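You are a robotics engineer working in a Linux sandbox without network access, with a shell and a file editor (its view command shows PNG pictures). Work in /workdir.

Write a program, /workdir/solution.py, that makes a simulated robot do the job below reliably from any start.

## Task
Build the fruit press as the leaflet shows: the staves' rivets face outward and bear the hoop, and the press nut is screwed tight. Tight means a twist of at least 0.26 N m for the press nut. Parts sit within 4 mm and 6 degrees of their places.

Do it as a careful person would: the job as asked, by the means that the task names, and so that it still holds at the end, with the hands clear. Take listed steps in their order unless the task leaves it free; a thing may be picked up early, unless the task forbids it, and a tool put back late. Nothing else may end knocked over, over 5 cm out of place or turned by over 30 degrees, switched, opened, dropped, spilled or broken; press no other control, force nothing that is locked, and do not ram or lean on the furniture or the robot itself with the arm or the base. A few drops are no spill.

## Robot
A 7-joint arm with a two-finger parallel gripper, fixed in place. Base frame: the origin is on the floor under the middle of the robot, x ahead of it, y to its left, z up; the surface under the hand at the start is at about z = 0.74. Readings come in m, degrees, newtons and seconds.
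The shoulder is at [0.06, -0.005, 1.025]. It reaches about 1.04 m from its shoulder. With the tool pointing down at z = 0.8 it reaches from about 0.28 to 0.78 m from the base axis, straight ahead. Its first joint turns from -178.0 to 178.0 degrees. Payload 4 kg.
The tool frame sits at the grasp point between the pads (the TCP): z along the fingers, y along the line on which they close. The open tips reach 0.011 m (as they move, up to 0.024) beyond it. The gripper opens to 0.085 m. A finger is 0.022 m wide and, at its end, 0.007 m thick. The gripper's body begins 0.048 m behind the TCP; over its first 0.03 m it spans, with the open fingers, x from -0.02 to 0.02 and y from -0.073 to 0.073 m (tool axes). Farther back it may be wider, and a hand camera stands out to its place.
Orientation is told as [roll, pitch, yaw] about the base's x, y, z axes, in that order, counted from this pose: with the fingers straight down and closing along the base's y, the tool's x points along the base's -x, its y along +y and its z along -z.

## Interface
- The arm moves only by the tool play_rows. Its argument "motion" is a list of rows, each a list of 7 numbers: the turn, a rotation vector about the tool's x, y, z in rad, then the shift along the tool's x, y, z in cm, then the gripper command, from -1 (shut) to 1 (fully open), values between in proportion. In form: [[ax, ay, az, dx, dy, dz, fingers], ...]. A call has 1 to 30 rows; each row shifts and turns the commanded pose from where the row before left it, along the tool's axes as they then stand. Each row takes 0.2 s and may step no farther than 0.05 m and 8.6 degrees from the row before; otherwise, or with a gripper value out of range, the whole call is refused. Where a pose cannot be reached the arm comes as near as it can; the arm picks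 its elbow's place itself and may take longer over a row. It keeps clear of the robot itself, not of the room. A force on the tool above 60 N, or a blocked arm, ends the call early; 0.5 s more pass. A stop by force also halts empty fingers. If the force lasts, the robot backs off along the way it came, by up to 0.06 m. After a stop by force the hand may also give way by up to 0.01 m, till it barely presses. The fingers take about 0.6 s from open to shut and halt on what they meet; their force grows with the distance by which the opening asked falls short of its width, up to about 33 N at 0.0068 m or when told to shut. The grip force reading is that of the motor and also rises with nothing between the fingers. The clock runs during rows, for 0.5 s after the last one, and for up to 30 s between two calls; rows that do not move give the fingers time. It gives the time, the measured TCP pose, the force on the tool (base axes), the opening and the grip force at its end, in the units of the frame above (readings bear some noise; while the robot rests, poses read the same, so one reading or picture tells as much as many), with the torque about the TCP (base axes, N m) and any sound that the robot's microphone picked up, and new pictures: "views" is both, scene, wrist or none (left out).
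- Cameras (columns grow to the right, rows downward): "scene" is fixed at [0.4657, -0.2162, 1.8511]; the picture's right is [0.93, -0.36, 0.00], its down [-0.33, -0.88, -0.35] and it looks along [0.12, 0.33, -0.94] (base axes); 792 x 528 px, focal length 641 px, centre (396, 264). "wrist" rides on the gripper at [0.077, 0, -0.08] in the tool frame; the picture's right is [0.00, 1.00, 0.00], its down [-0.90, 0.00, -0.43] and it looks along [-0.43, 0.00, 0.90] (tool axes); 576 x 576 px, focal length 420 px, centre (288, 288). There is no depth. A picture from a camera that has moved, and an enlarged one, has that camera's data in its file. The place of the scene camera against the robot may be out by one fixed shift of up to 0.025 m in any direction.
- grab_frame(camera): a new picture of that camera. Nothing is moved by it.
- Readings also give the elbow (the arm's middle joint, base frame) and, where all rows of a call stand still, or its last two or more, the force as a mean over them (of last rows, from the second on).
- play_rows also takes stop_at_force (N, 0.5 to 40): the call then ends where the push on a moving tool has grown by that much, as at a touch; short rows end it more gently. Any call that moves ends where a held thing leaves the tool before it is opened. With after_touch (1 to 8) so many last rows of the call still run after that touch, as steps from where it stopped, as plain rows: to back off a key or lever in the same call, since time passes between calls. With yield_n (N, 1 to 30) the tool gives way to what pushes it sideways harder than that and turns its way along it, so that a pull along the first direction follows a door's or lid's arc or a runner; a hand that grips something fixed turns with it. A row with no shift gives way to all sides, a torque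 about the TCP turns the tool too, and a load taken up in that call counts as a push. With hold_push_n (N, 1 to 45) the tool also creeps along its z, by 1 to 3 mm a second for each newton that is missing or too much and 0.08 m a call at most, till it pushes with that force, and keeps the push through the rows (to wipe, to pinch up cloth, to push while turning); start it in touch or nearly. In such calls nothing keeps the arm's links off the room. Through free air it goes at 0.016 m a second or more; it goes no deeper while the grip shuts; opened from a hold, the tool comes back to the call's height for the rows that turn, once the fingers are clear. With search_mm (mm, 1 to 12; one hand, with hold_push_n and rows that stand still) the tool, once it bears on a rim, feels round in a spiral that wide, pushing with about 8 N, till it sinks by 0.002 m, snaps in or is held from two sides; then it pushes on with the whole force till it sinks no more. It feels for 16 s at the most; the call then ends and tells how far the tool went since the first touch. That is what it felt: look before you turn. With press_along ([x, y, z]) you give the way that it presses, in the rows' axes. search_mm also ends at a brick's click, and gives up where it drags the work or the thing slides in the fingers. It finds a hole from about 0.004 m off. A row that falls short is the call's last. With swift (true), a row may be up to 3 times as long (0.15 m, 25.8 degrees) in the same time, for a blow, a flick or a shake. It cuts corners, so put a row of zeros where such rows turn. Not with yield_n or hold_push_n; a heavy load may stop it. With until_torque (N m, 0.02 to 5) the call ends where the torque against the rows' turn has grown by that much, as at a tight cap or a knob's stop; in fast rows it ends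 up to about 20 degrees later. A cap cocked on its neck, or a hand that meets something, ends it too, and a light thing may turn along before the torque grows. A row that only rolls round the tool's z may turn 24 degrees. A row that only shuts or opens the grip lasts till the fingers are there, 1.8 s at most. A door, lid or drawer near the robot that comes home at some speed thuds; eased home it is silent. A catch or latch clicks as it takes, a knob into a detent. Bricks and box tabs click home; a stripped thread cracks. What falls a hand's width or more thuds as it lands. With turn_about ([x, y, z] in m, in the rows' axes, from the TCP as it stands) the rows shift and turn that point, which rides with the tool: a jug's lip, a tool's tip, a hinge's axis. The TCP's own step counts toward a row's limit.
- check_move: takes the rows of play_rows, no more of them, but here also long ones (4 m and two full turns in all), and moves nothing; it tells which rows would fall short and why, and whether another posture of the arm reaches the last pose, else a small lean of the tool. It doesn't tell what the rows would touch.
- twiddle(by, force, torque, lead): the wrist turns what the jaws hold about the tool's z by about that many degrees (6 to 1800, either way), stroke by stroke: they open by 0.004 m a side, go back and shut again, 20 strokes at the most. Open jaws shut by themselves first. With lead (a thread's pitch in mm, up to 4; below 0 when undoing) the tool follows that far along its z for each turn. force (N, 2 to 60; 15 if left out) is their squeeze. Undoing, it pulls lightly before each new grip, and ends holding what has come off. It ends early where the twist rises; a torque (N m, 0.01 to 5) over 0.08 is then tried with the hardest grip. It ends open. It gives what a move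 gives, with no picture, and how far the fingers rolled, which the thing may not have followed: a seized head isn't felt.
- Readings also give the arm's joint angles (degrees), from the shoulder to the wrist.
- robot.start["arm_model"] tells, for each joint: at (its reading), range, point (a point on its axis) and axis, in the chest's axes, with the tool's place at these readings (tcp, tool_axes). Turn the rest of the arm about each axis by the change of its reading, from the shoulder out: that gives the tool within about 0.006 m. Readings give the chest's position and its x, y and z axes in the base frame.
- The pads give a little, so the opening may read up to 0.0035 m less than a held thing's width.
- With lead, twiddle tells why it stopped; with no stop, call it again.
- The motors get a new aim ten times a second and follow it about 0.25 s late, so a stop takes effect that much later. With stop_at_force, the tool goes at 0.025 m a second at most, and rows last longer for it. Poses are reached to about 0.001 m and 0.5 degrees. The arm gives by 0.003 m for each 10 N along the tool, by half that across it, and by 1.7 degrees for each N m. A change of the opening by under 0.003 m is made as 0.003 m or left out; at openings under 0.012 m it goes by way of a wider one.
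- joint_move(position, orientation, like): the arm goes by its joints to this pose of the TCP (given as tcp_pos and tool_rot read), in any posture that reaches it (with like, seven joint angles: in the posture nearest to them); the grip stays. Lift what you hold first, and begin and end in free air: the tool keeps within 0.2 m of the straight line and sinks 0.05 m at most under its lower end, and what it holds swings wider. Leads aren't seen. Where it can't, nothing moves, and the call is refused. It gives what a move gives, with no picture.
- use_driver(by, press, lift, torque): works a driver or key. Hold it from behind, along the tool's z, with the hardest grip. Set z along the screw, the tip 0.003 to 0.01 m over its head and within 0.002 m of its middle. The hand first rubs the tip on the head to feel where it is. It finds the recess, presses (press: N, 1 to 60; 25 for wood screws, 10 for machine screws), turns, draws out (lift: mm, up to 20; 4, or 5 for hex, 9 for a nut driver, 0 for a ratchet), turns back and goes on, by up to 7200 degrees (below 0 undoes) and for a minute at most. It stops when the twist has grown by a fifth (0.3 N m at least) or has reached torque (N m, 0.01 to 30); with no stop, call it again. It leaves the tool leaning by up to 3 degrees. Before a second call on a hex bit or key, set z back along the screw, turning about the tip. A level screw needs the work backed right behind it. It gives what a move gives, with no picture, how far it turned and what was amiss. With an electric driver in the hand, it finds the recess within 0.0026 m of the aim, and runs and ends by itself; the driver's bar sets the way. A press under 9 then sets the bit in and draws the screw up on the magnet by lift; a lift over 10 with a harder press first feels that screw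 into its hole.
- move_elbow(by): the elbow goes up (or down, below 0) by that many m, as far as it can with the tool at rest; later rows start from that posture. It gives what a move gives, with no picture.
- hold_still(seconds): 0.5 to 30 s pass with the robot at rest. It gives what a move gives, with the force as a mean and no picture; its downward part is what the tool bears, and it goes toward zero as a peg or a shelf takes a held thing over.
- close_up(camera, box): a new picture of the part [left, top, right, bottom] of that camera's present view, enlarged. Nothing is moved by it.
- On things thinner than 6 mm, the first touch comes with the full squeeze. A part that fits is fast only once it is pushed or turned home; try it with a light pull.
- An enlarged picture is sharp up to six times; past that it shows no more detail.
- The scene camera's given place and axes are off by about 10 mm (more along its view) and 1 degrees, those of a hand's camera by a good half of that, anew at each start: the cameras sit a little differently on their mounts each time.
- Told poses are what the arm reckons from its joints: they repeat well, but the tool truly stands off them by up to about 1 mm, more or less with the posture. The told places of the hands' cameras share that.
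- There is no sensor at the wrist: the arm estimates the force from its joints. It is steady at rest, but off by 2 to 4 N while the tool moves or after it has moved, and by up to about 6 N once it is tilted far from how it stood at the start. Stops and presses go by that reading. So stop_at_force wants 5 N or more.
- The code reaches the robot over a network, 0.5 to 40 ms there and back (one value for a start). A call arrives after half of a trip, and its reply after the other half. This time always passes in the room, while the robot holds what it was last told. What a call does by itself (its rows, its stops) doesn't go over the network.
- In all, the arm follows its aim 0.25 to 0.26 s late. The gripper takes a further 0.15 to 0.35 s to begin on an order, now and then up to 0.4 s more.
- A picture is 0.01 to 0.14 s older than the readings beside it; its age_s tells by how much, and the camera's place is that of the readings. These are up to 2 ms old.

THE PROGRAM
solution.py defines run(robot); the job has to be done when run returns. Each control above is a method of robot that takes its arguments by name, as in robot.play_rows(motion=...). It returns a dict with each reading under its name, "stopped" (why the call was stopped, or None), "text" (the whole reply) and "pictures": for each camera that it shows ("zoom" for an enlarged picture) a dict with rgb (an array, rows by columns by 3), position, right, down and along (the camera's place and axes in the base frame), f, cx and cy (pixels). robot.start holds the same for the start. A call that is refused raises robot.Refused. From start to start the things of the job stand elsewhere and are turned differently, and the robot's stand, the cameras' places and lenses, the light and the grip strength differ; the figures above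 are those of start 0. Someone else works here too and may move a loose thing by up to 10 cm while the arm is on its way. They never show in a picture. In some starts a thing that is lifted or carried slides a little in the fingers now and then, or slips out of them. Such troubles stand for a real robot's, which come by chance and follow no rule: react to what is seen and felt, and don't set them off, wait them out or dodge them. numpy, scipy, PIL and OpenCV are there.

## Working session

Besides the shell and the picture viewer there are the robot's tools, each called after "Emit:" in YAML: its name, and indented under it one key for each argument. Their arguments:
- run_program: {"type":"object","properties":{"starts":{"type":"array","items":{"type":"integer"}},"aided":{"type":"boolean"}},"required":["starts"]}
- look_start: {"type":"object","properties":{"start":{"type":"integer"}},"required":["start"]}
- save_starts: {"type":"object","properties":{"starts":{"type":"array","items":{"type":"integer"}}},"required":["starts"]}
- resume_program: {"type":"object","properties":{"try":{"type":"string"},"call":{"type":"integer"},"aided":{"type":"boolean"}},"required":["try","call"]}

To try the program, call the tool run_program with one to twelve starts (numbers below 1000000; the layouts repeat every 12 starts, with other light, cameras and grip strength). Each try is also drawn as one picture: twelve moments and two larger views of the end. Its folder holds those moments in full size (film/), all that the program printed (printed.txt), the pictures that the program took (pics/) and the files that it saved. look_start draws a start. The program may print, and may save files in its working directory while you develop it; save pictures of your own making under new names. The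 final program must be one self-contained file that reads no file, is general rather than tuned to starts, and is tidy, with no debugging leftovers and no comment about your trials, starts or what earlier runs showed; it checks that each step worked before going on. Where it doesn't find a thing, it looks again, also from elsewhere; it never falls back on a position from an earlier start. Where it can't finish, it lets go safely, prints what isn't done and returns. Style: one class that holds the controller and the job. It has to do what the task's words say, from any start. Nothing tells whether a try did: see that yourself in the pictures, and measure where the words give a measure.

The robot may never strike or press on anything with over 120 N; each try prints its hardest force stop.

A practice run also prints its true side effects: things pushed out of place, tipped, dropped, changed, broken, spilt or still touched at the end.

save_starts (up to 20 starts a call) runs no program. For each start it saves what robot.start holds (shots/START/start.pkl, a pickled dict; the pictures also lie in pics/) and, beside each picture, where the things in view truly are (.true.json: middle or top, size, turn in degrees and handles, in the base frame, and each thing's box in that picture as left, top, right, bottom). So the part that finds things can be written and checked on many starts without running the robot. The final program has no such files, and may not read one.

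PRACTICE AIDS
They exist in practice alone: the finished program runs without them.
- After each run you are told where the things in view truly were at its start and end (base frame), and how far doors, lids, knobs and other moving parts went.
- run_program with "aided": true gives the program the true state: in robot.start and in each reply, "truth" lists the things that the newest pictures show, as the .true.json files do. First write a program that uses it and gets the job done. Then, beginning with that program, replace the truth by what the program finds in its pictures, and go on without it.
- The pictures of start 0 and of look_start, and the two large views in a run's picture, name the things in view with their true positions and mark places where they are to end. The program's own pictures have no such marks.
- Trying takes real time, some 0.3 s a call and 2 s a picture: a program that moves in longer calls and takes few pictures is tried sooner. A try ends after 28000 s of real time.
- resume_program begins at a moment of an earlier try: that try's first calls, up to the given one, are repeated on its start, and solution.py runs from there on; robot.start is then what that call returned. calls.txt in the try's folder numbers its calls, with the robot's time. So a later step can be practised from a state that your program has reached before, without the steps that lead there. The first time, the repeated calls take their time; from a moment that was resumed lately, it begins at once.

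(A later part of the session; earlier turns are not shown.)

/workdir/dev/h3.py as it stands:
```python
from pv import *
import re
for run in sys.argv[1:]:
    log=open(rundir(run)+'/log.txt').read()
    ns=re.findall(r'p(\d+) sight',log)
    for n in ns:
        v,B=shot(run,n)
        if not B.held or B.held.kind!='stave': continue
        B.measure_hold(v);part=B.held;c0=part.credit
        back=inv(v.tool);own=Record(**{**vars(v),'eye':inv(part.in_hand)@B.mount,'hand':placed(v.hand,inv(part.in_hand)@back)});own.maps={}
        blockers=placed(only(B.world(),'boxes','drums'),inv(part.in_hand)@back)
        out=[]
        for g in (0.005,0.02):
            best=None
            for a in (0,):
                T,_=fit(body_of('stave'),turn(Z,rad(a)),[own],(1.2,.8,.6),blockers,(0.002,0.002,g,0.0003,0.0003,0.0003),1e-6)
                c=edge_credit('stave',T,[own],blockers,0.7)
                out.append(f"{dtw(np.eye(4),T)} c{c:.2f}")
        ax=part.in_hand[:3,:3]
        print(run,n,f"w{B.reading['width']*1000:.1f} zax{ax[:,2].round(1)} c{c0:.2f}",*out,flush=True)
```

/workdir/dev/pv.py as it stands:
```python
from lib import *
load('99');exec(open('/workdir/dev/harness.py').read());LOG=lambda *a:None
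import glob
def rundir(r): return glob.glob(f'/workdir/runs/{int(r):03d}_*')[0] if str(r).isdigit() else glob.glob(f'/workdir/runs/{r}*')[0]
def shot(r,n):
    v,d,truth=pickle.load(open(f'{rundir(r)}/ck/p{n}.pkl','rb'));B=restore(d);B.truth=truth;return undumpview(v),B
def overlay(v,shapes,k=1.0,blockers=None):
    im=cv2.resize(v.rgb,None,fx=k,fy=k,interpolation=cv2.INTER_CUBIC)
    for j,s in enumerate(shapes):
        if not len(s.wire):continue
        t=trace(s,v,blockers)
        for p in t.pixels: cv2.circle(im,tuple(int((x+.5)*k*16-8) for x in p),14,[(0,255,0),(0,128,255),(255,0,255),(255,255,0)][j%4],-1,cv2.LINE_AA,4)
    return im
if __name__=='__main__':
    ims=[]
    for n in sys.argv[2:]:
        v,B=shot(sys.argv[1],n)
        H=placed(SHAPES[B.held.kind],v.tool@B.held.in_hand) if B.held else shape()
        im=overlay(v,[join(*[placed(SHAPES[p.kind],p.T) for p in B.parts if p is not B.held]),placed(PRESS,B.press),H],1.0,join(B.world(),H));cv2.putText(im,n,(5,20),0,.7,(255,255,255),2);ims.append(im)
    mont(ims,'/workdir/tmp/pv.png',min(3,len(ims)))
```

```bash
cd /workdir/dev; sed -i 's/B.measure_hold(v);part/PressBuilder.measure_hold(B,v);part/' h3.py; python3 h3.py 024_start32 024_start33 024_start36 | cut -c1-200
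```

```text
024_start32 155 w29.9 zax[ 0.3 -0.  -1. ] c0.83 [-0.0, -0.0, -0.1] [-0.0, 0.0, 0.0] c0.87 [0.0, -0.0, -0.9] [-0.0, 0.0, -0.0] c0.86
024_start32 182 w30.4 zax[ 0.3  0.  -1. ] c0.78 [0.0, -0.0, -0.0] [0.0, -0.0, -0.0] c0.81 [-0.0, 0.0, -1.1] [-0.0, 0.0, -0.0] c0.85
024_start32 188 w30.4 zax[ 0.3 -0.  -1. ] c0.80 [0.0, 0.0, -0.0] [-0.0, -0.0, -0.0] c0.82 [0.0, 0.0, -1.3] [-0.1, -0.0, -0.0] c0.88
024_start32 194 w30.4 zax[ 0.3 -0.  -1. ] c0.76 [0.0, 0.0, -0.0] [0.0, -0.0, -0.0] c0.80 [-0.0, 0.0, -1.4] [-0.1, 0.0, -0.0] c0.87
024_start32 200 w30.4 zax[ 0.3 -0.  -1. ] c0.77 [-0.0, 0.0, -0.0] [-0.0, -0.0, -0.0] c0.82 [-0.0, 0.0, -1.4] [-0.1, 0.0, -0.0] c0.87
024_start32 206 w30.4 zax[ 0.3 -0.  -1. ] c0.79 [0.0, 0.0, -0.1] [0.0, 0.0, 0.0] c0.83 [0.0, 0.0, -1.3] [-0.0, 0.1, -0.0] c0.90
024_start32 212 w30.4 zax[ 0.3 -0.  -1. ] c0.82 [-0.0, -0.0, -0.1] [0.0, 0.0, 0.0] c0.87 [-0.0, 0.0, -1.5] [-0.1, 0.1, 0.0] c0.91
024_start32 218 w30.4 zax[ 0.3 -0.  -1. ] c0.83 [-0.0, -0.0, -0.1] [0.0, 0.0, 0.0] c0.83 [-0.0, 0.0, -1.5] [-0.0, 0.1, 0.0] c0.91
024_start32 224 w30.4 zax[ 0.3 -0.  -1. ] c0.81 [-0.0, 0.0, -0.1] [-0.0, 0.0, 0.0] c0.86 [0.0, 0.0, -1.3] [-0.1, 0.0, 0.0] c0.91
024_start32 230 w30.4 zax[ 0.3 -0.  -1. ] c0.82 [-0.0, 0.0, -0.1] [-0.0, 0.0, 0.0] c0.87 [0.0, 0.0, -1.3] [-0.1, 0.1, 0.0] c0.91
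024_start32 236 w30.4 zax[ 0.3 -0.  -1. ] c0.83 [-0.0, 0.0, -0.1] [-0.0, 0.0, 0.0] c0.88 [0.0, 0.0, -1.2] [-0.1, 0.0, -0.0] c0.91
024_start32 242 w30.4 zax[ 0.3 -0.  -1. ] c0.83 [-0.0, 0.0, -0.1] [-0.0, 0.0, 0.0] c0.88 [0.0, 0.0, -1.2] [-0.0, 0.0, -0.0] c0.91
024_start32 248 w30.4 zax[ 0.3 -0.  -1. ] c0.85 [-0.0, 0.0, -0.1] [-0.0, 0.0, 0.0] c0.89 [0.0, 0.0, -1.3] [-0.1, 0.1, 0.0] c0.92
024_start32 259 w30.4 zax[ 0.3 -0.  -1. ] c0.87 [-0.0, 0.0, -0.1] [-0.0, 0.0, 0.0] c0.87 [-0.0, 0.0, -1.2] [-0.1, 0.1, 0.1] c0.89
024_start32 285 w29.9 zax[ 0.3 -0.  -1. ] c0.88 [-0.0, 0.0, -0.0] [-0.0, -0.0, 0.0] c0.92 [-0.0, 0.0, -0.2] [-0.0, -0.0, 0.0] c0.90
024_start32 311 w29.9 zax[ 0. -0. -1.] c0.85 [-0.0, -0.0, -0.0] [-0.0, -0.0, 0.0] c0.83 [-0.0, -0.0, -0.2] [-0.0, -0.0, 0.0] c0.83
024_start32 337 w29.9 zax[ 0.3 -0.  -1. ] c0.87 [0.0, -0.0, 0.1] [-0.1, -0.0, 0.0] c0.89 [0.0, -0.0, 0.8] [-0.0, -0.0, 0.0] c0.91
024_start32 363 w8.8 zax[ 0.2  0.  -1. ] c0.82 [0.1, -0.0, -0.0] [0.0, -0.0, 0.0] c0.85 [0.1, -0.0, -0.0] [0.0, -0.0, 0.0] c0.85
024_start32 389 w29.9 zax[ 0.9  0.  -0.5] c0.87 [-0.0, 0.0, -0.0] [0.0, 0.0, -0.0] c0.87 [-0.0, 0.0, -0.3] [0.0, 0.0, -0.0] c0.87
024_start32 427 w29.9 zax[ 0.  0. -1.] c0.90 [0.0, -0.0, -0.1] [-0.0, 0.0, 0.0] c0.87 [-0.0, -0.0, -0.6] [-0.0, 0.0, 0.0] c0.87
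024_start32 456 w8.8 zax[ 0.3 -0.  -1. ] c0.85 [-0.0, -0.0, -0.0] [-0.0, 0.0, 0.1] c0.87 [-0.0, -0.0, -0.1] [-0.0, 0.0, 0.1] c0.87
024_start32 502 w29.9 zax[ 0.9 -0.  -0.5] c0.88 [-0.0, 0.0, 0.0] [0.0, -0.0, 0.0] c0.88 [0.0, 0.0, 0.3] [0.0, -0.0, -0.0] c0.88
024_start32 540 w29.9 zax[ 0.  0. -1.] c0.89 [0.0, -0.0, -0.1] [-0.1, 0.0, 0.0] c0.85 [0.0, -0.0, -0.6] [-0.1, 0.0, 0.0] c0.85
024_start32 566 w8.8 zax[ 0.3 -0.  -1. ] c0.80 [-0.0, -0.0, -0.0] [-0.0, 0.0, 0.0] c0.81 [-0.0, -0.0, -0.0] [-0.0, 0.0, 0.0] c0.81
024_start32 632 w29.9 zax[ 0.9 -0.  -0.5] c0.86 [-0.0, -0.0, -0.0] [0.0, 0.0, -0.0] c0.86 [-0.0, -0.0, -0.2] [0.0, 0.0, -0.0] c0.86
024_start32 669 w29.9 zax[ 0. -0. -1.] c0.88 [0.0, 0.0, -0.1] [-0.1, -0.0, -0.0] c0.86 [-0.0, 0.0, -0.5] [-0.1, -0.0, -0.0] c0.85
024_start32 675 w29.9 zax[ 0.  0. -1.] c0.89 [-0.0, -0.0, -0.1] [-0.1, -0.0, -0.0] c0.86 [-0.0, -0.0, -0.8] [-0.1, -0.0, -0.0] c0.87
024_start32 701 w8.8 zax[ 0.3 -0.  -1. ] c0.80 [0.0, 0.0, -0.0] [-0.2, 0.1, 0.0] c0.80 [0.0, 0.0, -0.2] [-0.3, 0.0, -0.0] c0.78
024_start32 761 w29.9 zax[ 0.9  0.  -0.5] c0.84 [-0.0, 0.1, -0.0] [0.0, 0.0, -0.0] c0.85 [-0.0, 0.1, -0.0] [0.0, 0.0, -0.0] c0.85
024_start32 798 w29.9 zax[-0.  0. -1.] c0.89 [0.0, -0.0, -0.1] [-0.1, 0.0, 0.0] c0.85 [0.0, -0.0, -0.8] [-0.1, 0.0, 0.0] c0.86
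024_start32 824 w8.8 zax[ 0.2  0.  -1. ] c0.76 [-0.0, 0.0, -0.0] [-0.0, 0.0, 0.1] c0.77 [-0.0, 0.0, -0.1] [-0.0, 0.0, 0.1] c0.77
024_start32 830 w8.8 zax[ 0.2  0.  -1. ] c0.84 [-0.0, -0.0, -0.0] [-0.0, 0.0, 0.0] c0.85 [-0.0, -0.0, -0.0] [-0.0, 0.0, 0.0] c0.85
024_start32 836 w8.8 zax[ 0.2  0.  -1. ] c0.82 [-0.0, -0.0, -0.0] [-0.0, 0.0, 0.0] c0.83 [-0.0, -0.0, -0.0] [-0.0, 0.0, 0.0] c0.83
024_start32 842 w8.8 zax[ 0.2  0.  -1. ] c0.77 [0.0, 0.0, -0.0] [0.0, 0.0, 0.0] c0.78 [0.0, 0.0, -0.0] [0.0, 0.0, 0.0] c0.78
024_start32 918 w29.9 zax[ 0.7 -0.  -0.7] c0.88 [-0.0, 0.1, 0.0] [-0.1, 0.1, 0.1] c0.89 [-0.0, 0.1, -0.0] [-0.1, 0.1, 0.1] c0.89
024_start33 150 w30.0 zax[ 0.9  0.  -0.5] c0.87 [0.0, -0.1, 0.1] [0.0, 0.0, -0.0] c0.88 [-0.0, -0.1, 1.3] [0.0, -0.0, -0.0] c0.90
024_start33 156 w30.0 zax[ 0.9  0.  -0.5] c0.88 [-0.0, -0.1, 0.1] [-0.0, 0.0, 0.0] c0.89 [-0.0, -0.1, 1.3] [-0.0, -0.0, 0.0] c0.91
024_start33 162 w30.0 zax[ 0.9  0.  -0.5] c0.88 [-0.0, -0.0, 0.1] [-0.0, 0.0, 0.0] c0.88 [-0.0, -0.0, 1.4] [-0.0, -0.0, 0.0] c0.91
024_start33 168 w30.0 zax[ 0.9  0.  -0.5] c0.89 [0.0, -0.0, 0.1] [-0.0, 0.0, 0.0] c0.89 [-0.0, -0.0, 1.3] [-0.0, 0.0, -0.0] c0.91
024_start33 194 w30.0 zax[ 0.9  0.  -0.5] c0.86 [-0.0, 0.1, 0.1] [-0.0, 0.0, -0.0] c0.87 [-0.0, 0.1, 0.8] [-0.0, 0.0, -0.1] c0.89
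024_start33 229 w8.8 zax[ 0.9 -0.  -0.5] c0.84 [-0.0, 0.0, -0.0] [-0.0, -0.0, 0.0] c0.84 [-0.0, 0.0, -0.1] [-0.0, -0.0, 0.0] c0.84
024_start33 255 w30.0 zax[ 0.3 -0.  -1. ] c0.87 [-0.0, -0.0, -0.1] [-0.1, -0.0, 0.0] c0.89 [-0.0, -0.0, -0.4] [-0.1, 0.0, 0.0] c0.89
024_start33 284 w30.0 zax[ 0.7  0.  -0.7] c0.91 [-0.0, -0.0, 0.0] [0.0, 0.0, -0.0] c0.91 [-0.0, 0.0, 0.1] [0.0, 0.0, -0.0] c0.91
024_start33 322 w30.0 zax[ 0. -0. -1.] c0.87 [0.0, -0.0, -0.1] [0.3, 0.1, 0.1] c0.86 [0.0, -0.0, -0.9] [0.3, 0.1, 0.1] c0.87
024_start33 328 w30.0 zax[ 0. -0. -1.] c0.89 [0.0, -0.0, -0.1] [0.1, 0.1, 0.1] c0.86 [0.0, -0.0, -0.8] [0.1, 0.0, 0.1] c0.86
024_start33 356 w30.0 zax[ 0.3 -0.  -1. ] c0.89 [-0.0, -0.0, 0.0] [-0.1, -0.0, 0.0] c0.83 [-0.0, -0.0, 0.0] [-0.1, -0.0, 0.0] c0.83
024_start33 382 w30.0 zax[ 0.9  0.  -0.5] c0.85 [-0.0, 0.1, 0.0] [0.0, 0.0, -0.0] c0.85 [-0.0, 0.1, 0.3] [0.0, 0.0, -0.0] c0.86
024_start33 420 w8.8 zax[ 0.2  0.  -1. ] c0.86 [-0.0, 0.0, -0.0] [-0.0, 0.0, -0.0] c0.84 [-0.0, 0.0, -0.0] [-0.0, 0.0, -0.0] c0.84
024_start33 452 w30.0 zax[-0. -0. -1.] c0.84 [-0.0, 0.0, -0.0] [-0.1, -0.1, 0.1] c0.80 [-0.0, 0.0, -0.1] [-0.1, -0.1, 0.1] c0.80
024_start33 478 w30.0 zax[ 0.8 -0.  -0.5] c0.91 [0.0, 0.0, -0.0] [0.2, 0.0, -0.1] c0.91 [0.0, 0.0, 0.0] [0.2, 0.0, -0.1] c0.91
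024_start33 516 w30.0 zax[ 0.2 -0.  -1. ] c0.90 [0.0, 0.0, -0.0] [0.0, -0.0, -0.0] c0.93 [0.0, 0.0, -0.1] [0.0, -0.0, -0.0] c0.93
024_start33 546 w30.0 zax[ 0. -0. -1.] c0.88 [0.0, -0.0, -0.0] [0.0, -0.0, 0.0] c0.85 [0.0, -0.0, -0.0] [0.0, -0.0, 0.0] c0.85
024_start33 592 w30.0 zax[ 0.9  0.  -0.5] c0.85 [-0.0, 0.1, 0.0] [0.1, 0.0, -0.0] c0.84 [-0.0, 0.1, 0.0] [0.1, 0.0, -0.0] c0.84
024_start33 617 w8.8 zax[ 0.3  0.  -1. ] c0.80 [-0.1, -0.0, 0.0] [-0.0, -0.0, 0.0] c0.82 [-0.1, -0.0, 0.0] [-0.0, -0.0, 0.0] c0.82
024_start33 664 w30.0 zax[ 0.9  0.  -0.5] c0.85 [0.0, 0.0, 0.0] [0.0, -0.0, 0.0] c0.85 [0.0, 0.0, 0.1] [0.0, -0.0, 0.0] c0.85
024_start33 701 w8.8 zax[ 0.3  0.  -1. ] c0.86 [-0.0, -0.0, -0.0] [-0.0, 0.0, 0.0] c0.88 [-0.0, -0.0, -0.1] [-0.0, 0.0, 0.0] c0.88
024_start33 733 w8.8 zax[ 0.3 -0.  -1. ] c0.86 [0.0, 0.0, -0.0] [-0.1, 0.0, 0.1] c0.86 [0.0, 0.0, -0.2] [-0.1, 0.0, 0.1] c0.86
024_start33 779 w30.0 zax[ 0.9  0.  -0.5] c0.84 [-0.0, 0.1, 0.0] [0.0, 0.0, 0.0] c0.84 [-0.0, 0.1, 0.3] [0.0, 0.0, 0.0] c0.84
024_start33 817 w8.8 zax[ 0.3  0.  -1. ] c0.87 [-0.1, -0.0, -0.0] [-0.0, 0.0, 0.0] c0.88 [-0.1, -0.0, -0.1] [-0.0, 0.0, 0.0] c0.88
024_start33 846 w8.8 zax[ 0.2  0.  -1. ] c0.84 [-0.1, -0.0, -0.0] [-0.1, 0.0, 0.0] c0.85 [-0.1, 0.0, -0.0] [-0.0, 0.0, 0.0] c0.85
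024_start33 852 w8.8 zax[ 0.2  0.  -1. ] c0.82 [-0.0, -0.0, -0.0] [-0.0, 0.0, 0.0] c0.82 [-0.0, -0.0, -0.1] [-0.0, 0.0, 0.0] c0.82
024_start33 858 w8.8 zax[ 0.2  0.  -1. ] c0.84 [0.0, 0.0, -0.0] [-0.0, 0.0, 0.0] c0.84 [0.0, 0.0, -0.1] [-0.0, 0.0, 0.0] c0.84
024_start33 864 w8.8 zax[ 0.2  0.  -1. ] c0.82 [0.0, -0.0, -0.0] [-0.0, 0.0, 0.0] c0.82 [0.0, -0.0, -0.1] [-0.0, 0.0, 0.0] c0.82
024_start33 922 w30.0 zax[ 0.9  0.  -0.5] c0.86 [-0.0, 0.1, 0.1] [0.1, 0.0, 0.0] c0.87 [0.0, 0.1, 0.3] [0.1, -0.0, -0.0] c0.87
024_start33 959 w8.8 zax[ 0.3 -0.  -1. ] c0.87 [-0.0, -0.0, -0.0] [-0.0, 0.0, 0.0] c0.89 [-0.0, -0.0, -0.0] [-0.0, 0.0, 0.0] c0.89
024_start33 987 w8.8 zax[ 0.3  0.  -1. ] c0.81 [0.1, -0.0, -0.0] [0.0, -0.0, 0.0] c0.82 [0.1, -0.0, -0.0] [0.0, -0.0, 0.0] c0.82
024_start33 1048 w30.0 zax[ 0.9  0.  -0.5] c0.92 [0.0, 0.0, 0.0] [0.0, 0.0, -0.0] c0.92 [0.0, 0.0, 0.1] [0.0, 0.0, -0.0] c0.92
024_start33 1082 w8.8 zax[ 0.2 -0.  -1. ] c0.80 [0.0, -0.0, -0.0] [0.1, -0.0, 0.0] c0.83 [0.0, -0.0, -0.1] [0.1, -0.0, 0.0] c0.83
024_start36 123 w29.9 zax[ 0.3 -0.  -1. ] c0.89 [-0.0, 0.0, 0.1] [0.0, 0.0, -0.0] c0.92 [-0.0, 0.0, 0.3] [0.0, 0.0, -0.0] c0.93
024_start36 149 w29.9 zax[ 0.9  0.  -0.5] c0.88 [-0.0, 0.1, 0.1] [-0.0, -0.0, 0.0] c0.89 [-0.0, 0.1, 0.6] [-0.0, 0.0, 0.0] c0.90
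024_start36 181 w29.9 zax[-0.5 -0.  -0.9] c0.85 [-0.0, 0.1, -0.0] [-0.1, 0.0, 0.0] c0.86 [-0.0, 0.1, -0.3] [-0.1, 0.0, 0.0] c0.86
024_start36 219 w29.9 zax[-0.  0. -1.] c0.89 [0.0, -0.0, 0.0] [-0.0, -0.0, 0.0] c0.90 [0.0, -0.0, 0.1] [-0.0, -0.0, 0.0] c0.90
024_start36 245 w29.9 zax[ 0.7  0.  -0.7] c0.87 [0.0, 0.0, 0.1] [0.0, 0.0, -0.1] c0.87 [0.0, 0.0, 0.6] [0.1, 0.0, -0.1] c0.88
024_start36 296 w29.9 zax[ 0.9 -0.  -0.5] c0.87 [-0.0, -0.0, -0.0] [0.0, 0.0, -0.0] c0.87 [-0.0, -0.0, -0.2] [0.0, 0.0, -0.0] c0.88
024_start36 327 w29.9 zax[-0.  0. -1.] c0.92 [0.0, -0.0, 0.0] [-0.0, -0.0, 0.0] c0.90 [0.0, -0.0, 0.0] [-0.0, -0.0, 0.0] c0.91
024_start36 353 w29.9 zax[ 0.9  0.  -0.5] c0.90 [-0.0, 0.0, -0.0] [-0.0, 0.0, -0.0] c0.90 [-0.0, 0.0, -0.1] [-0.0, 0.0, -0.0] c0.90
024_start36 378 w29.9 zax[ 0.  0. -1.] c0.90 [0.0, 0.0, -0.0] [-0.0, -0.0, 0.0] c0.88 [0.0, 0.0, -0.4] [-0.0, -0.0, 0.0] c0.89
024_start36 424 w29.9 zax[ 0.9  0.  -0.5] c0.87 [-0.0, 0.1, -0.0] [-0.3, -0.0, 0.0] c0.90 [-0.0, 0.1, -0.1] [-0.3, -0.0, 0.0] c0.90
024_start36 430 w29.9 zax[ 0.9  0.  -0.5] c0.90 [-0.0, 0.0, -0.0] [0.0, 0.0, -0.0] c0.90 [-0.0, 0.0, -0.0] [0.0, 0.0, -0.0] c0.90
024_start36 455 w8.7 zax[ 0.2  0.  -1. ] c0.71 [-0.2, -0.0, 0.1] [0.0, -0.5, 0.0] c0.84 [-0.2, 0.0, 1.1] [0.0, -0.3, 0.0] c0.84
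024_start36 501 w29.9 zax[ 0.9 -0.  -0.5] c0.92 [0.0, -0.0, -0.0] [-0.0, -0.0, 0.0] c0.92 [0.0, -0.0, -0.1] [-0.0, -0.0, 0.0] c0.92
024_start36 533 w8.7 zax[ 0.3  0.  -1. ] c0.83 [-0.0, -0.0, -0.0] [-0.0, 0.0, 0.0] c0.83 [-0.0, -0.0, -0.0] [-0.0, 0.0, 0.0] c0.83
024_start36 597 w29.9 zax[ 0.9  0.  -0.5] c0.91 [-0.0, 0.0, 0.0] [-0.0, 0.0, -0.0] c0.92 [-0.0, 0.0, 0.3] [-0.0, 0.0, -0.0] c0.91
024_start36 632 w8.7 zax[ 0.3  0.  -1. ] c0.85 [0.0, 0.0, -0.0] [0.0, 0.0, -0.0] c0.86 [0.0, 0.0, -0.0] [0.0, 0.0, -0.0] c0.86
024_start36 678 w29.9 zax[ 0.9  0.  -0.5] c0.93 [-0.0, 0.0, 0.0] [-0.0, 0.0, -0.0] c0.93 [-0.0, 0.0, 0.1] [-0.0, 0.0, -0.0] c0.93
024_start36 714 w8.7 zax[ 0.3  0.  -1. ] c0.87 [0.0, -0.0, -0.0] [-0.0, -0.0, 0.0] c0.87 [0.0, -0.0, -0.0] [-0.0, -0.0, 0.0] c0.87
024_start36 774 w8.7 zax[ 0.9  0.  -0.5] c0.88 [0.0, -0.0, -0.0] [-0.0, 0.0, 0.0] c0.88 [0.0, -0.0, -0.0] [-0.0, 0.0, 0.0] c0.88
024_start36 799 w8.7 zax[ 0.3  0.  -1. ] c0.87 [-0.0, 0.0, -0.0] [0.0, 0.0, 0.0] c0.87 [-0.0, 0.0, -0.0] [0.0, 0.0, 0.0] c0.87
024_start36 873 w29.9 zax[ 0.9 -0.  -0.5] c0.93 [-0.0, -0.0, 0.1] [-0.0, 0.0, -0.0] c0.93 [-0.0, -0.0, 0.3] [-0.0, 0.0, -0.0] c0.93
024_start36 908 w8.7 zax[ 0.3 -0.  -1. ] c0.85 [-0.0, -0.0, 0.0] [-0.0, 0.0, -0.0] c0.86 [-0.0, -0.0, 0.0] [-0.0, 0.0, -0.0] c0.86
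```

```bash
cd /workdir/dev; sed -i 's/for g in (0.005,0.02)/for g in (0.04,0.1)/; s/(1.2,.8,.6)/(1.2,1,.8,.6)/' h3.py; python3 h3.py 024_start32 024_start29 | cut -c1-200 | awk '{print $1,$2,$3,$4,$5,$6,$7,$8,$9,$10,$11,$12,$13,$14,$15,$16,$17,$18,$19,$20,$21,$22}' | sed 's/024_start//' | head -90
```

```text
32 155 w29.9 zax[ 0.3 -0. -1. ] c0.83 [0.0, -0.0, -1.3] [-0.1, 0.0, -0.0] c0.87 [0.0, -0.0, -1.4] [-0.1, 0.0, -0.0]
32 182 w30.4 zax[ 0.3 0. -1. ] c0.78 [0.0, 0.0, -3.2] [-0.1, 0.0, -0.1] c0.91 [0.0, 0.0, -3.6] [-0.1, 0.0, -0.1]
32 188 w30.4 zax[ 0.3 -0. -1. ] c0.80 [0.0, 0.0, -2.9] [-0.1, 0.0, -0.1] c0.92 [0.1, 0.0, -3.3] [-0.1, 0.0, -0.1]
32 194 w30.4 zax[ 0.3 -0. -1. ] c0.76 [0.0, 0.0, -3.0] [-0.1, 0.0, -0.0] c0.92 [0.0, 0.0, -3.3] [-0.1, 0.0, -0.0]
32 200 w30.4 zax[ 0.3 -0. -1. ] c0.77 [0.0, 0.0, -2.9] [-0.1, 0.1, -0.0] c0.92 [0.0, 0.0, -3.2] [-0.1, 0.1, -0.0]
32 206 w30.4 zax[ 0.3 -0. -1. ] c0.79 [0.0, 0.0, -2.3] [-0.1, 0.1, -0.0] c0.92 [0.1, 0.0, -2.5] [-0.1, 0.1, -0.0]
32 212 w30.4 zax[ 0.3 -0. -1. ] c0.82 [-0.0, 0.0, -2.3] [-0.1, 0.1, 0.0] c0.92 [-0.0, 0.0, -2.5] [-0.1, 0.1, 0.0]
32 218 w30.4 zax[ 0.3 -0. -1. ] c0.83 [0.0, 0.0, -2.1] [-0.1, 0.1, 0.0] c0.92 [0.0, 0.0, -2.4] [-0.1, 0.1, 0.0]
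32 224 w30.4 zax[ 0.3 -0. -1. ] c0.81 [0.0, 0.0, -2.0] [-0.1, 0.1, -0.0] c0.91 [0.0, 0.0, -2.2] [-0.1, 0.1, -0.0]
32 230 w30.4 zax[ 0.3 -0. -1. ] c0.82 [0.0, 0.0, -2.0] [-0.1, 0.1, 0.0] c0.92 [0.0, 0.0, -2.2] [-0.1, 0.1, 0.0]
32 236 w30.4 zax[ 0.3 -0. -1. ] c0.83 [0.0, 0.0, -1.7] [-0.1, 0.0, -0.0] c0.91 [0.0, 0.0, -1.9] [-0.1, 0.0, -0.0]
32 242 w30.4 zax[ 0.3 -0. -1. ] c0.83 [0.0, 0.0, -1.8] [-0.1, 0.1, -0.0] c0.89 [0.0, -0.0, -2.0] [-0.1, 0.1, -0.0]
32 248 w30.4 zax[ 0.3 -0. -1. ] c0.85 [0.0, 0.0, -1.8] [-0.1, 0.1, -0.0] c0.92 [0.0, 0.0, -1.9] [-0.1, 0.1, -0.0]
32 259 w30.4 zax[ 0.3 -0. -1. ] c0.87 [-0.0, 0.0, -1.8] [-0.1, 0.1, 0.1] c0.90 [-0.0, 0.0, -2.0] [-0.1, 0.1, 0.1]
32 285 w29.9 zax[ 0.3 -0. -1. ] c0.88 [-0.0, 0.0, -0.3] [-0.0, -0.0, 0.0] c0.90 [-0.0, 0.0, -0.3] [-0.0, -0.0, 0.0]
32 311 w29.9 zax[ 0. -0. -1.] c0.85 [-0.0, -0.0, -0.4] [-0.0, -0.0, 0.0] c0.82 [-0.0, -0.0, -0.5] [-0.0, -0.0, 0.0] c0.84
32 337 w29.9 zax[ 0.3 -0. -1. ] c0.87 [0.0, -0.0, 1.1] [-0.0, -0.0, -0.0] c0.91 [0.0, -0.0, 1.3] [0.0, -0.0, -0.0]
32 363 w8.8 zax[ 0.2 0. -1. ] c0.82 [0.1, -0.0, -0.0] [0.0, -0.0, 0.0] c0.85 [0.1, -0.0, -0.0] [0.0, -0.0, 0.0]
32 389 w29.9 zax[ 0.9 0. -0.5] c0.87 [-0.0, 0.0, -0.4] [0.0, 0.0, -0.0] c0.88 [-0.0, 0.0, -0.5] [0.0, 0.0, -0.0] c0.87
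32 427 w29.9 zax[ 0. 0. -1.] c0.90 [-0.0, -0.0, -0.9] [-0.0, 0.0, 0.0] c0.87 [-0.0, -0.0, -1.0] [-0.0, 0.0, 0.0] c0.87
32 456 w8.8 zax[ 0.3 -0. -1. ] c0.85 [-0.0, -0.0, -0.1] [-0.0, -0.0, 0.1] c0.87 [-0.0, -0.0, -0.2] [-0.0, -0.0, 0.1]
32 502 w29.9 zax[ 0.9 -0. -0.5] c0.88 [0.0, 0.0, 0.4] [0.0, -0.0, -0.0] c0.88 [0.0, 0.0, 0.5] [0.0, -0.0, -0.0] c0.88
32 540 w29.9 zax[ 0. 0. -1.] c0.89 [0.0, -0.0, -0.9] [-0.1, 0.0, 0.0] c0.85 [0.0, 0.0, -1.0] [-0.1, 0.0, 0.0] c0.85
32 566 w8.8 zax[ 0.3 -0. -1. ] c0.80 [-0.0, -0.0, -0.0] [-0.0, -0.0, 0.0] c0.81 [-0.0, -0.0, -0.1] [-0.0, -0.0, 0.0]
32 632 w29.9 zax[ 0.9 -0. -0.5] c0.86 [-0.0, -0.0, -0.3] [0.0, 0.0, -0.0] c0.86 [-0.0, -0.0, -0.3] [0.0, 0.0, -0.0] c0.86
32 669 w29.9 zax[ 0. -0. -1.] c0.88 [0.0, 0.0, -0.7] [-0.1, -0.0, -0.0] c0.85 [-0.0, 0.0, -0.8] [-0.1, -0.0, -0.0] c0.85
32 675 w29.9 zax[ 0. 0. -1.] c0.89 [-0.0, -0.0, -1.2] [-0.1, -0.0, -0.0] c0.87 [-0.0, 0.0, -1.3] [-0.1, -0.0, -0.0] c0.87
32 701 w8.8 zax[ 0.3 -0. -1. ] c0.80 [0.0, 0.0, -0.4] [-0.3, 0.0, -0.0] c0.78 [0.0, -0.0, -0.5] [-0.3, -0.0, -0.0]
32 761 w29.9 zax[ 0.9 0. -0.5] c0.84 [-0.0, 0.1, -0.0] [0.0, 0.0, -0.0] c0.85 [-0.0, 0.1, -0.0] [0.0, 0.0, -0.0] c0.85
32 798 w29.9 zax[-0. 0. -1.] c0.89 [0.0, -0.0, -1.1] [-0.1, 0.0, 0.0] c0.86 [0.0, -0.0, -1.2] [-0.1, 0.0, 0.0] c0.86 
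32 824 w8.8 zax[ 0.2 0. -1. ] c0.76 [-0.0, 0.0, -0.1] [-0.0, -0.0, 0.1] c0.77 [-0.0, 0.0, -0.2] [-0.0, -0.0, 0.1]
32 830 w8.8 zax[ 0.2 0. -1. ] c0.84 [-0.0, -0.0, -0.1] [-0.0, 0.0, 0.0] c0.85 [-0.0, -0.0, -0.1] [-0.0, -0.0, 0.0]
32 836 w8.8 zax[ 0.2 0. -1. ] c0.82 [-0.0, -0.0, -0.0] [-0.0, 0.0, 0.0] c0.83 [-0.0, -0.0, -0.0] [-0.0, -0.0, 0.0]
32 842 w8.8 zax[ 0.2 0. -1. ] c0.77 [0.0, 0.0, -0.0] [0.0, 0.0, 0.0] c0.78 [0.0, 0.0, -0.0] [0.0, 0.0, 0.0]
32 918 w29.9 zax[ 0.7 -0. -0.7] c0.88 [-0.0, 0.1, -0.0] [-0.1, 0.1, 0.1] c0.89 [-0.0, 0.1, -0.0] [-0.1, 0.1, 0.1] c0.89
29 121 w30.1 zax[ 0.3 -0. -1. ] c0.89 [-0.0, 0.1, 0.4] [0.1, 0.0, -0.0] c0.92 [-0.0, 0.1, 0.5] [0.1, 0.0, -0.0]
29 147 w30.1 zax[ 0.8 -0. -0.6] c0.93 [0.0, 0.0, -0.1] [0.0, -0.0, -0.0] c0.93 [0.0, 0.0, -0.1] [0.0, -0.0, -0.0] c0.93
29 173 w30.1 zax[ 0.9 0. -0.5] c0.88 [-0.0, 0.0, 0.8] [-0.0, 0.0, -0.1] c0.89 [-0.0, 0.0, 0.9] [-0.0, 0.0, -0.1] c0.89
29 208 w30.1 zax[ 0.3 -0. -1. ] c0.87 [0.0, -0.0, -0.4] [0.0, -0.0, -0.0] c0.92 [0.0, -0.0, -0.5] [0.0, -0.0, -0.0]
29 234 w30.1 zax[ 0.9 -0. -0.5] c0.89 [-0.0, -0.0, 0.2] [0.0, 0.0, -0.0] c0.90 [-0.0, -0.0, 0.2] [0.0, 0.0, -0.0] c0.90
29 266 w30.1 zax[ 0.3 -0. -1. ] c0.91 [0.0, -0.0, -0.3] [0.0, -0.0, 0.0] c0.93 [0.0, -0.0, -0.3] [0.0, -0.0, 0.0]
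29 292 w30.1 zax[ 0.9 -0. -0.5] c0.92 [-0.0, -0.0, 0.0] [0.0, 0.0, -0.0] c0.92 [-0.0, -0.0, 0.0] [0.0, 0.0, -0.0] c0.92
29 323 w8.7 zax[ 0.3 -0. -1. ] c0.82 [-0.1, -0.0, -0.5] [-0.1, -0.0, 0.0] c0.84 [-0.1, -0.0, -0.6] [-0.1, -0.0, 0.0]
29 369 w30.1 zax[ 0.9 -0. -0.5] c0.87 [-0.0, -0.0, 0.4] [0.0, 0.0, -0.0] c0.88 [-0.0, -0.0, 0.4] [0.0, 0.0, -0.0] c0.88
29 401 w8.7 zax[ 0.3 -0. -1. ] c0.81 [0.0, -0.0, -0.5] [-0.1, -0.0, 0.0] c0.83 [0.0, -0.0, -0.7] [-0.2, -0.1, 0.0]
29 465 w30.1 zax[ 0.9 -0. -0.5] c0.90 [-0.0, -0.1, -0.2] [0.0, 0.0, -0.0] c0.91 [-0.0, -0.1, -0.2] [0.0, 0.0, -0.0] c0.91
29 496 w8.7 zax[ 0.3 -0. -1. ] c0.81 [-0.0, -0.0, -0.4] [-0.0, -0.0, 0.1] c0.83 [-0.0, -0.0, -0.5] [-0.1, -0.1, 0.1]
29 568 w30.1 zax[ 0.9 -0. -0.5] c0.86 [0.0, 0.0, 0.4] [-0.0, -0.0, -0.0] c0.86 [0.0, 0.0, 0.5] [-0.0, -0.0, -0.0] c0.86
29 594 w8.7 zax[ 0.2 0. -1. ] c0.83 [0.1, 0.0, -0.1] [0.0, -0.0, 0.0] c0.84 [0.1, 0.0, -0.2] [0.1, 0.0, 0.0]
29 698 w30.1 zax[ 0.8 -0. -0.5] c0.86 [0.0, -0.0, 0.1] [0.0, 0.0, -0.1] c0.87 [0.0, -0.0, 0.1] [0.0, 0.0, -0.1] c0.87
29 730 w8.7 zax[ 0.3 -0. -1. ] c0.84 [0.0, -0.0, -0.4] [-0.1, -0.0, 0.0] c0.85 [0.0, -0.0, -0.5] [-0.1, -0.0, 0.0]
29 1207 w30.1 zax[ 0.9 0. -0.5] c0.91 [0.0, -0.0, 0.0] [0.0, -0.0, -0.0] c0.91 [0.0, -0.0, 0.0] [0.0, -0.0, -0.0] c0.91
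29 1233 w8.7 zax[-0.5 0. -0.9] c0.87 [-0.0, -0.0, -0.1] [0.0, 0.0, 0.0] c0.85 [-0.0, -0.0, -0.2] [0.0, 0.0, 0.0] c0.87 
```

```bash
cd /workdir; cat src/25_things*; cat src/20_shapes*
```

```text
# ---------------------------------------------------------------- the press, its parts and the hand
# The press's frame: origin in the middle of the socket ring's top, x along the board toward the washer's stand,
# y away from the spout. Every part's frame has its origin in the middle and z up as the part is fitted.

TABLE, BOARD, RACK_TOP = -69 * MM, -58 * MM, -42 * MM
BOARD_HALF = np.array([430, 165]) * MM
TABLE_FRONT, SOCKET_RADIUS = -209 * MM, 61.5 * MM
RACK_SLOTS = [(-273 + 56 * k, y) for y in (5, 95) for k in range(-2, 3)]
RIVET = np.array([0, 7.5, 25]) * MM
NUT_BAR = 5 * MM


def decagon(apothem):
    return [bearing(np.pi / 5 * k)[:2] * apothem / np.cos(np.pi / 10) for k in range(10)]


RING = join(border(decagon(70.4), 0), border(decagon(52.6), 0, -1), ring_of(border(rectangle(0, 61.5, 30.8, 9.8), 0, -1), 10),
            rim(100, -6, step=8), rim(97, -6, out=-1, step=8), only(cylinder(7, -22, 154), 'rods', 'drums', 'cloud'))
RACKS = join(*[cuboid((-410, -136), (y - 14, y + 14), (-58, -42), 1, 8) for y in (5, 95)],
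             *[border(rectangle(x, y, 32.5, 11), -42, -1) for x, y in RACK_SLOTS])
BOARD_EDGE = border(rectangle(0, 0, 860, 330), -58, step=12)
PRESS = join(RING, RACKS, BOARD_EDGE, cylinder(6.5, -58, -40, at=(-360, -95)), cuboid((368, 388), (-95, -55), (-58, -50), 1),
             shape(cloud=join(border(rectangle(0, 0, 860, 330), -58, step=4), edge((-700, -209, -69), (700, -209, -69), Z, -Y)).wire[:, :3]),
             ring_of(only(cuboid((-17, 17), (52.6, 70.4), (-22, 0)), 'cloud'), 10), wall(97, 100, -23, -6, 32),
             only(cylinder(94, -30, -22), 'drums', 'cloud'), only(cuboid((-5, 5), (-131, -98), (-32, -13)), 'boxes', 'cloud'),
             ring_of(only(join(cuboid((-12, 12), (92, 114), (-58, -50), 1), cuboid((-12, 12), (70, 92), (-58, -30), 1)), 'boxes', 'cloud'), 3),
             block_of((-430, 430), (-165, 165), (-69, -58)), block_of((-800, 800), (-209, 500), (-100, -69)))

SLAT = cuboid((-15, 15), (-4.5, 4.5), (-55, 55), 1.7, 4)
RIVET_HEAD = placed(cylinder(3.5, 4.5, 10.5, 2), shift(z=RIVET[2]) @ turn(X, -np.pi / 2))
NUT_ARM = join(only(placed(cylinder(5, 16, 46), shift(z=NUT_BAR) @ turn(Y, np.pi / 2)), 'rods', 'drums', 'cloud'),
               only(cylinder(8, -3, 13, at=(54, 0)), 'cloud'), shape(balls=np.array([54, 0, 5, 8.8]) * MM))
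# What shows how a round part is turned.
MARKS = {'hoop': ring_of(cuboid((71, 98), (-6, 6), (-9, 9), 1.7, 4), 2), 'press nut': ring_of(NUT_ARM, 2),
         'plate': join(*[cylinder(3, -4, 3, 2, (x, y)) for x in (-15, 15) for y in (-32, 32)])}
SHAPES = {
    'drain tube': join(cylinder(13, -42.5, 42.5, 3), bore(7.7, -42.5, 42.5)),
    'stave': join(SLAT, RIVET_HEAD),
    'hoop': join(only(cylinder(72, -9, 9, 7), 'wire', 'rods'), bore(68.8, -9, 9, 7), wall(68.8, 72, -9, 9, 24), MARKS['hoop']),
    'plate': join(cylinder(54, -16, -4), cylinder(16, -4, 16, 3), bore(7.5, -16, 16), MARKS['plate']),
    'block': join(cuboid((-27, 27), (-11, 11), (-18, 18), 0.9, 4), *[rim(3.6, up * 18, up, 0, 1.5, (x, 0)) for x in (-15, 15) for up in (-1, 1)]),
    'thrust disc': join(cylinder(29, -6, 6, 4), bore(7.4, -6, 6)),
    'washer': join(cylinder(18, -1.5, 1.5, 3), bore(7.6, -1.5, 1.5)),
    'press nut': join(cylinder(16, -15, 15, 3), bore(7.5, -15, 15), MARKS['press nut']),
}
COUNTS = {'drain tube': 1, 'stave': 10, 'hoop': 1, 'plate': 1, 'block': 2, 'thrust disc': 1, 'washer': 1, 'press nut': 1}
FINISHES = {'drain tube': 'dotted', 'stave': 'pale wood', 'hoop': 'red', 'plate': 'pale wood', 'block': 'brown wood',
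            'thrust disc': 'iron', 'washer': 'brass', 'press nut': 'red'}


def circle(radius, z):
    return [radius * bearing(a) + z * Z for a in rad([0, 90, 180, 270, 45, 135, 225, 315])]


# Points that lie well inside a part's outline from wherever it is seen.
CORES = {kind: np.array(points) * MM for kind, points in {
    'drain tube': [(0, 0, z) for z in (-28, -14, 0, 14, 28)], 'stave': [(x, 0, z) for x in (-9, 9) for z in (-47, -16, 8, 47)],
    'hoop': circle(70.4, 3), 'plate': circle(44, -6), 'block': [(x, 0, z) for x in (-22, 0, 22) for z in (-9, 9)],
    'thrust disc': circle(19, 3), 'washer': circle(13, 1), 'press nut': circle(10, -3)}.items()}

FULL_OPENING = 85.2 * MM


def fingertip(opening):
    """How far the fingertips reach beyond the TCP."""
    return np.sqrt((56.7 * MM) ** 2 - (opening / 2 - 5.5 * MM) ** 2) - 32 * MM


@functools.cache
def hand_shape(opening_mm):
    """The gripper with its cameras and the wrist, in the tool's frame."""
    pad, tip = opening_mm / 2, fingertip(opening_mm * MM) / MM
    crank = rad(38 - 0.48 * opening_mm)

    def link(a, b, half_width):
        a, b = np.array([0, *a]), np.array([0, *b])
        half = np.linalg.norm(b - a) / 2 + 4
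        return placed(block_of((-half_width, half_width), (-6, 6), (-half, half)), frame((a + b) / 2 * MM, b - a, X))

    finger = join(block_of((-11, 11), (pad, pad + 7), (tip - 38, tip)), block_of((-7.5, 7.5), (pad + 7, pad + 13.5), (tip - 38, tip - 6)),
                  link((pad + 8, tip - 44), (pad + 27, tip - 49), 14), link((pad + 6, tip - 54), (13, -80), 19.5),
                  link((pad + 27, tip - 50), (30.6 + 32 * np.cos(crank), -85 + 32 * np.sin(crank)), 14))
    return join(ring_of(finger, 2), block_of((-20, 20), (-26, 26), (-70, -48)), block_of((-20, 20), (-44, 44), (-100, -64)),
                block_of((-14, 14), (-66, 66), (-96, -72)), block_of((-57, -32), (-15, 15), (-122, -80)),
                block_of((62, 98), (-15, 15), (-120, -82)), block_of((30, 75), (-8, 8), (-135, -100)),
                block_of((25, 76), (-46, 46), (-172, -134)),
                shape(drums=[np.r_[0, 0, -0.148, Z, 0.050, 0.039], np.r_[0, 0, -0.275, Z, 0.077, 0.050]]))


def hand_at(opening):
    return hand_shape(int(round(min(opening, FULL_OPENING) / MM)))


def hand_in_view(opening):
    """The fingers and the palm, which the wrist camera sees."""
    return shape(boxes=hand_at(opening).boxes[:13])


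def distances(points, solids):
    """From each point to the nearest of the solids; below zero inside one."""
    best = np.full(len(points), 9.0)
    if len(solids.boxes):
        axes = solids.boxes[:, 3:12].reshape(-1, 3, 3)
        over = np.abs(axes @ points.T - axes @ solids.boxes[:, :3, None]) - solids.boxes[:, 12:, None]
        best = (np.sqrt((np.maximum(over, 0) ** 2).sum(1)) + np.minimum(over.max(1), 0)).min(0)
    for drum in solids.drums:
        d = points - drum[:3]
        along = d @ drum[3:6]
        a, b = np.abs(along) - drum[6], np.sqrt(np.maximum(dot(d, d) - along ** 2, 0)) - drum[7]
        best = np.minimum(best, np.hypot(np.maximum(a, 0), np.maximum(b, 0)) + np.minimum(np.maximum(a, b), 0))
    return best


def corners(solids):
    """Points that span the solids."""
    signs = np.array(list(itertools.product((-1, 1), repeat=3)))
    points = [box[:3] + (signs * box[12:]) @ box[3:12].reshape(3, 3) for box in solids.boxes]
    for drum in solids.drums:
        ring = [np.r_[bearing(a)[:2] * drum[7], z * drum[6]] for a in np.arange(12) * np.pi / 6 for z in (-1, 1)]
        points.append(apply(frame(drum[:3], drum[3:6], (0.8, 0.5, 0.3)), ring))
    return np.concatenate(points)


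def ground(press, points):
    """Height of the board or the table under each point."""
    local = apply(inv(press), points)
    return press[2, 3] + np.where((np.abs(local[..., :2]) < BOARD_HALF).all(-1), BOARD, TABLE)


def clearance(solids, T, cloud, press, horizon=0.05):
    """How near the solids, set at the pose T, come to the cloud or the ground, up to the horizon."""
    if not hasattr(solids, 'span'):
        solids.span = corners(solids)
    span = apply(T, solids.span)
    gap = min(horizon, (span[:, 2] - ground(press, span)).min())
    near = cloud[((cloud > span.min(0) - horizon) & (cloud < span.max(0) + horizon)).all(1)]
    near = apply(inv(T), near)
    near = near[((near > solids.span.min(0) - horizon) & (near < solids.span.max(0) + horizon)).all(1)]
    return min(gap, distances(near, solids).min()) if len(near) else gap


# ---------------------------------------------------------------- shapes (given in mm, kept in m)
# A shape has: wire, samples along its edges (point, tangent, the normals of both faces, rounding radius);
# rods and balls, whose outlines depend on the viewpoint; boxes and drums, the solids that hide things;
# and cloud, points on its skin that the hand has to keep away from.

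def shape(wire=(), rods=(), balls=(), boxes=(), drums=(), cloud=()):
    return Record(wire=np.reshape(wire, (-1, 13)), rods=np.reshape(rods, (-1, 7)), balls=np.reshape(balls, (-1, 4)),
                  boxes=np.reshape(boxes, (-1, 15)), drums=np.reshape(drums, (-1, 8)), cloud=np.reshape(cloud, (-1, 3)))


# For each table of a shape: the columns at which points start, and those at which directions start.
LAYOUT = {'wire': ([0], [3, 6, 9]), 'rods': ([0, 3], []), 'balls': ([0], []), 'boxes': ([0], [3, 6, 9]),
          'drums': ([0], [3]), 'cloud': ([0], [])}


def join(*shapes):
    return shape(**{key: np.concatenate([getattr(s, key) for s in shapes]) for key in LAYOUT}) if shapes else shape()


def only(s, *keys):
    return shape(**{key: getattr(s, key) for key in keys})


def placed(s, T):
    out = shape(**{key: getattr(s, key).copy() for key in LAYOUT})
    for key, (points, directions) in LAYOUT.items():
        table = getattr(out, key)
        for i in points + directions:
            table[:, i:i + 3] = table[:, i:i + 3] @ T[:3, :3].T + (T[:3, 3] if i in points else 0)
    return out


def spread(low, high, step):
    return np.linspace(low, high, int(np.ceil((high - low) / step)) + 1)


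def edge(a, b, n1, n2, rounding=0.0, step=5.0):
    a, b, n1, n2 = np.array(a, float), np.array(b, float), unit(n1), unit(n2)
    count = max(2, int(round(np.linalg.norm(b - a) / step)))
    points = a + np.outer((np.arange(count) + 0.8) / (count + 0.6), b - a) - rounding * (n1 + n2) / (1 + n1 @ n2)
    return shape(wire=np.c_[points * MM, np.tile(np.r_[unit(b - a), n1, n2, rounding * MM], (count, 1))])


def rim(radius, z, up=1, out=1, step=5.0, at=(0, 0)):
    """A circular edge between a level face (looking up or down) and a wall (looking out or in)."""
    count = max(12, int(round(2 * np.pi * radius / step / 4)) * 4)
    angles = (np.arange(count) + 0.5) * 2 * np.pi / count
    radial = np.c_[np.cos(angles), np.sin(angles), np.zeros(count)]
    return shape(wire=np.c_[(radial * radius + (*at, z)) * MM, np.cross(Z, radial), np.tile(Z * up, (count, 1)),
                            radial * out, np.zeros(count)])


def border(corners, z, out=1, rounding=0.0, step=5.0):
    """The edges of a level polygon (counter-clockwise) whose walls look out or in."""
    points = [np.r_[c, z] for c in corners]
    return join(*[edge(a, b, Z, out * np.cross(b - a, Z), rounding, step) for a, b in zip(points, points[1:] + points[:1])])


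def rectangle(x, y, width, depth):
    return [(x + i * width / 2, y + j * depth / 2) for i, j in ((-1, -1), (1, -1), (1, 1), (-1, 1))]


def cuboid(xs, ys, zs, rounding=0.0, step=5.0):
    low, high = np.array([xs, ys, zs], float).T
    middle, half, axes, edges = (low + high) / 2, (high - low) / 2, np.eye(3), []
    for k, i, j in itertools.product(range(3), (-1, 1), (-1, 1)):
        n1, n2 = i * axes[(k + 1) % 3], j * axes[(k + 2) % 3]
        centre = middle + (n1 + n2) * half
        edges.append(edge(centre - axes[k] * half, centre + axes[k] * half, n1, n2, rounding, step))
    grid = np.stack(np.meshgrid(*[spread(a, b, 5.0) for a, b in zip(low, high)]), -1).reshape(-1, 3)
    skin = grid[(np.abs(grid - middle) > half - 1e-6).any(1)]
    return join(*edges, shape(boxes=np.r_[middle * MM, axes.ravel(), (half - rounding / 2) * MM], cloud=skin * MM))


def block_of(xs, ys, zs):
    low, high = np.array([xs, ys, zs], float).T * MM
    return shape(boxes=np.r_[(low + high) / 2, np.eye(3).ravel(), (high - low) / 2])


def cylinder(radius, z0, z1, step=5.0, at=(0, 0)):
    skin = [(at[0] + r * np.cos(a), at[1] + r * np.sin(a), z)
            for r, z in [(radius, z) for z in spread(z0, z1, 5.0)] + [(r, z) for r in spread(0, radius, 6.0)[:-1] for z in (z0, z1)]
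            for a in spread(0, 2 * np.pi, min(0.8, 5.0 / max(r, 1)))[1:]]
    body = shape(rods=np.array([*at, z0, *at, z1, radius]) * MM, cloud=np.array(skin) * MM,
                 drums=[at[0] * MM, at[1] * MM, (z0 + z1) / 2 * MM, *Z, (z1 - z0) / 2 * MM, radius * MM])
    return join(body, rim(radius, z1, 1, 1, step, at), rim(radius, z0, -1, 1, step, at))


def bore(radius, z0, z1, step=3.0, at=(0, 0)):
    return join(rim(radius, z1, 1, -1, step, at), rim(radius, z0, -1, -1, step, at))


def ring_of(s, count):
    return join(*[placed(s, turn(Z, 2 * np.pi * k / count)) for k in range(count)])


def wall(inner, outer, z0, z1, count):
    """The solids and skin of a thin round wall."""
    half = np.tan(np.pi / count) * inner
    return ring_of(only(cuboid((-half, half), (inner + 0.3, outer - 0.6), (z0, z1)), 'boxes', 'cloud'), count)
```

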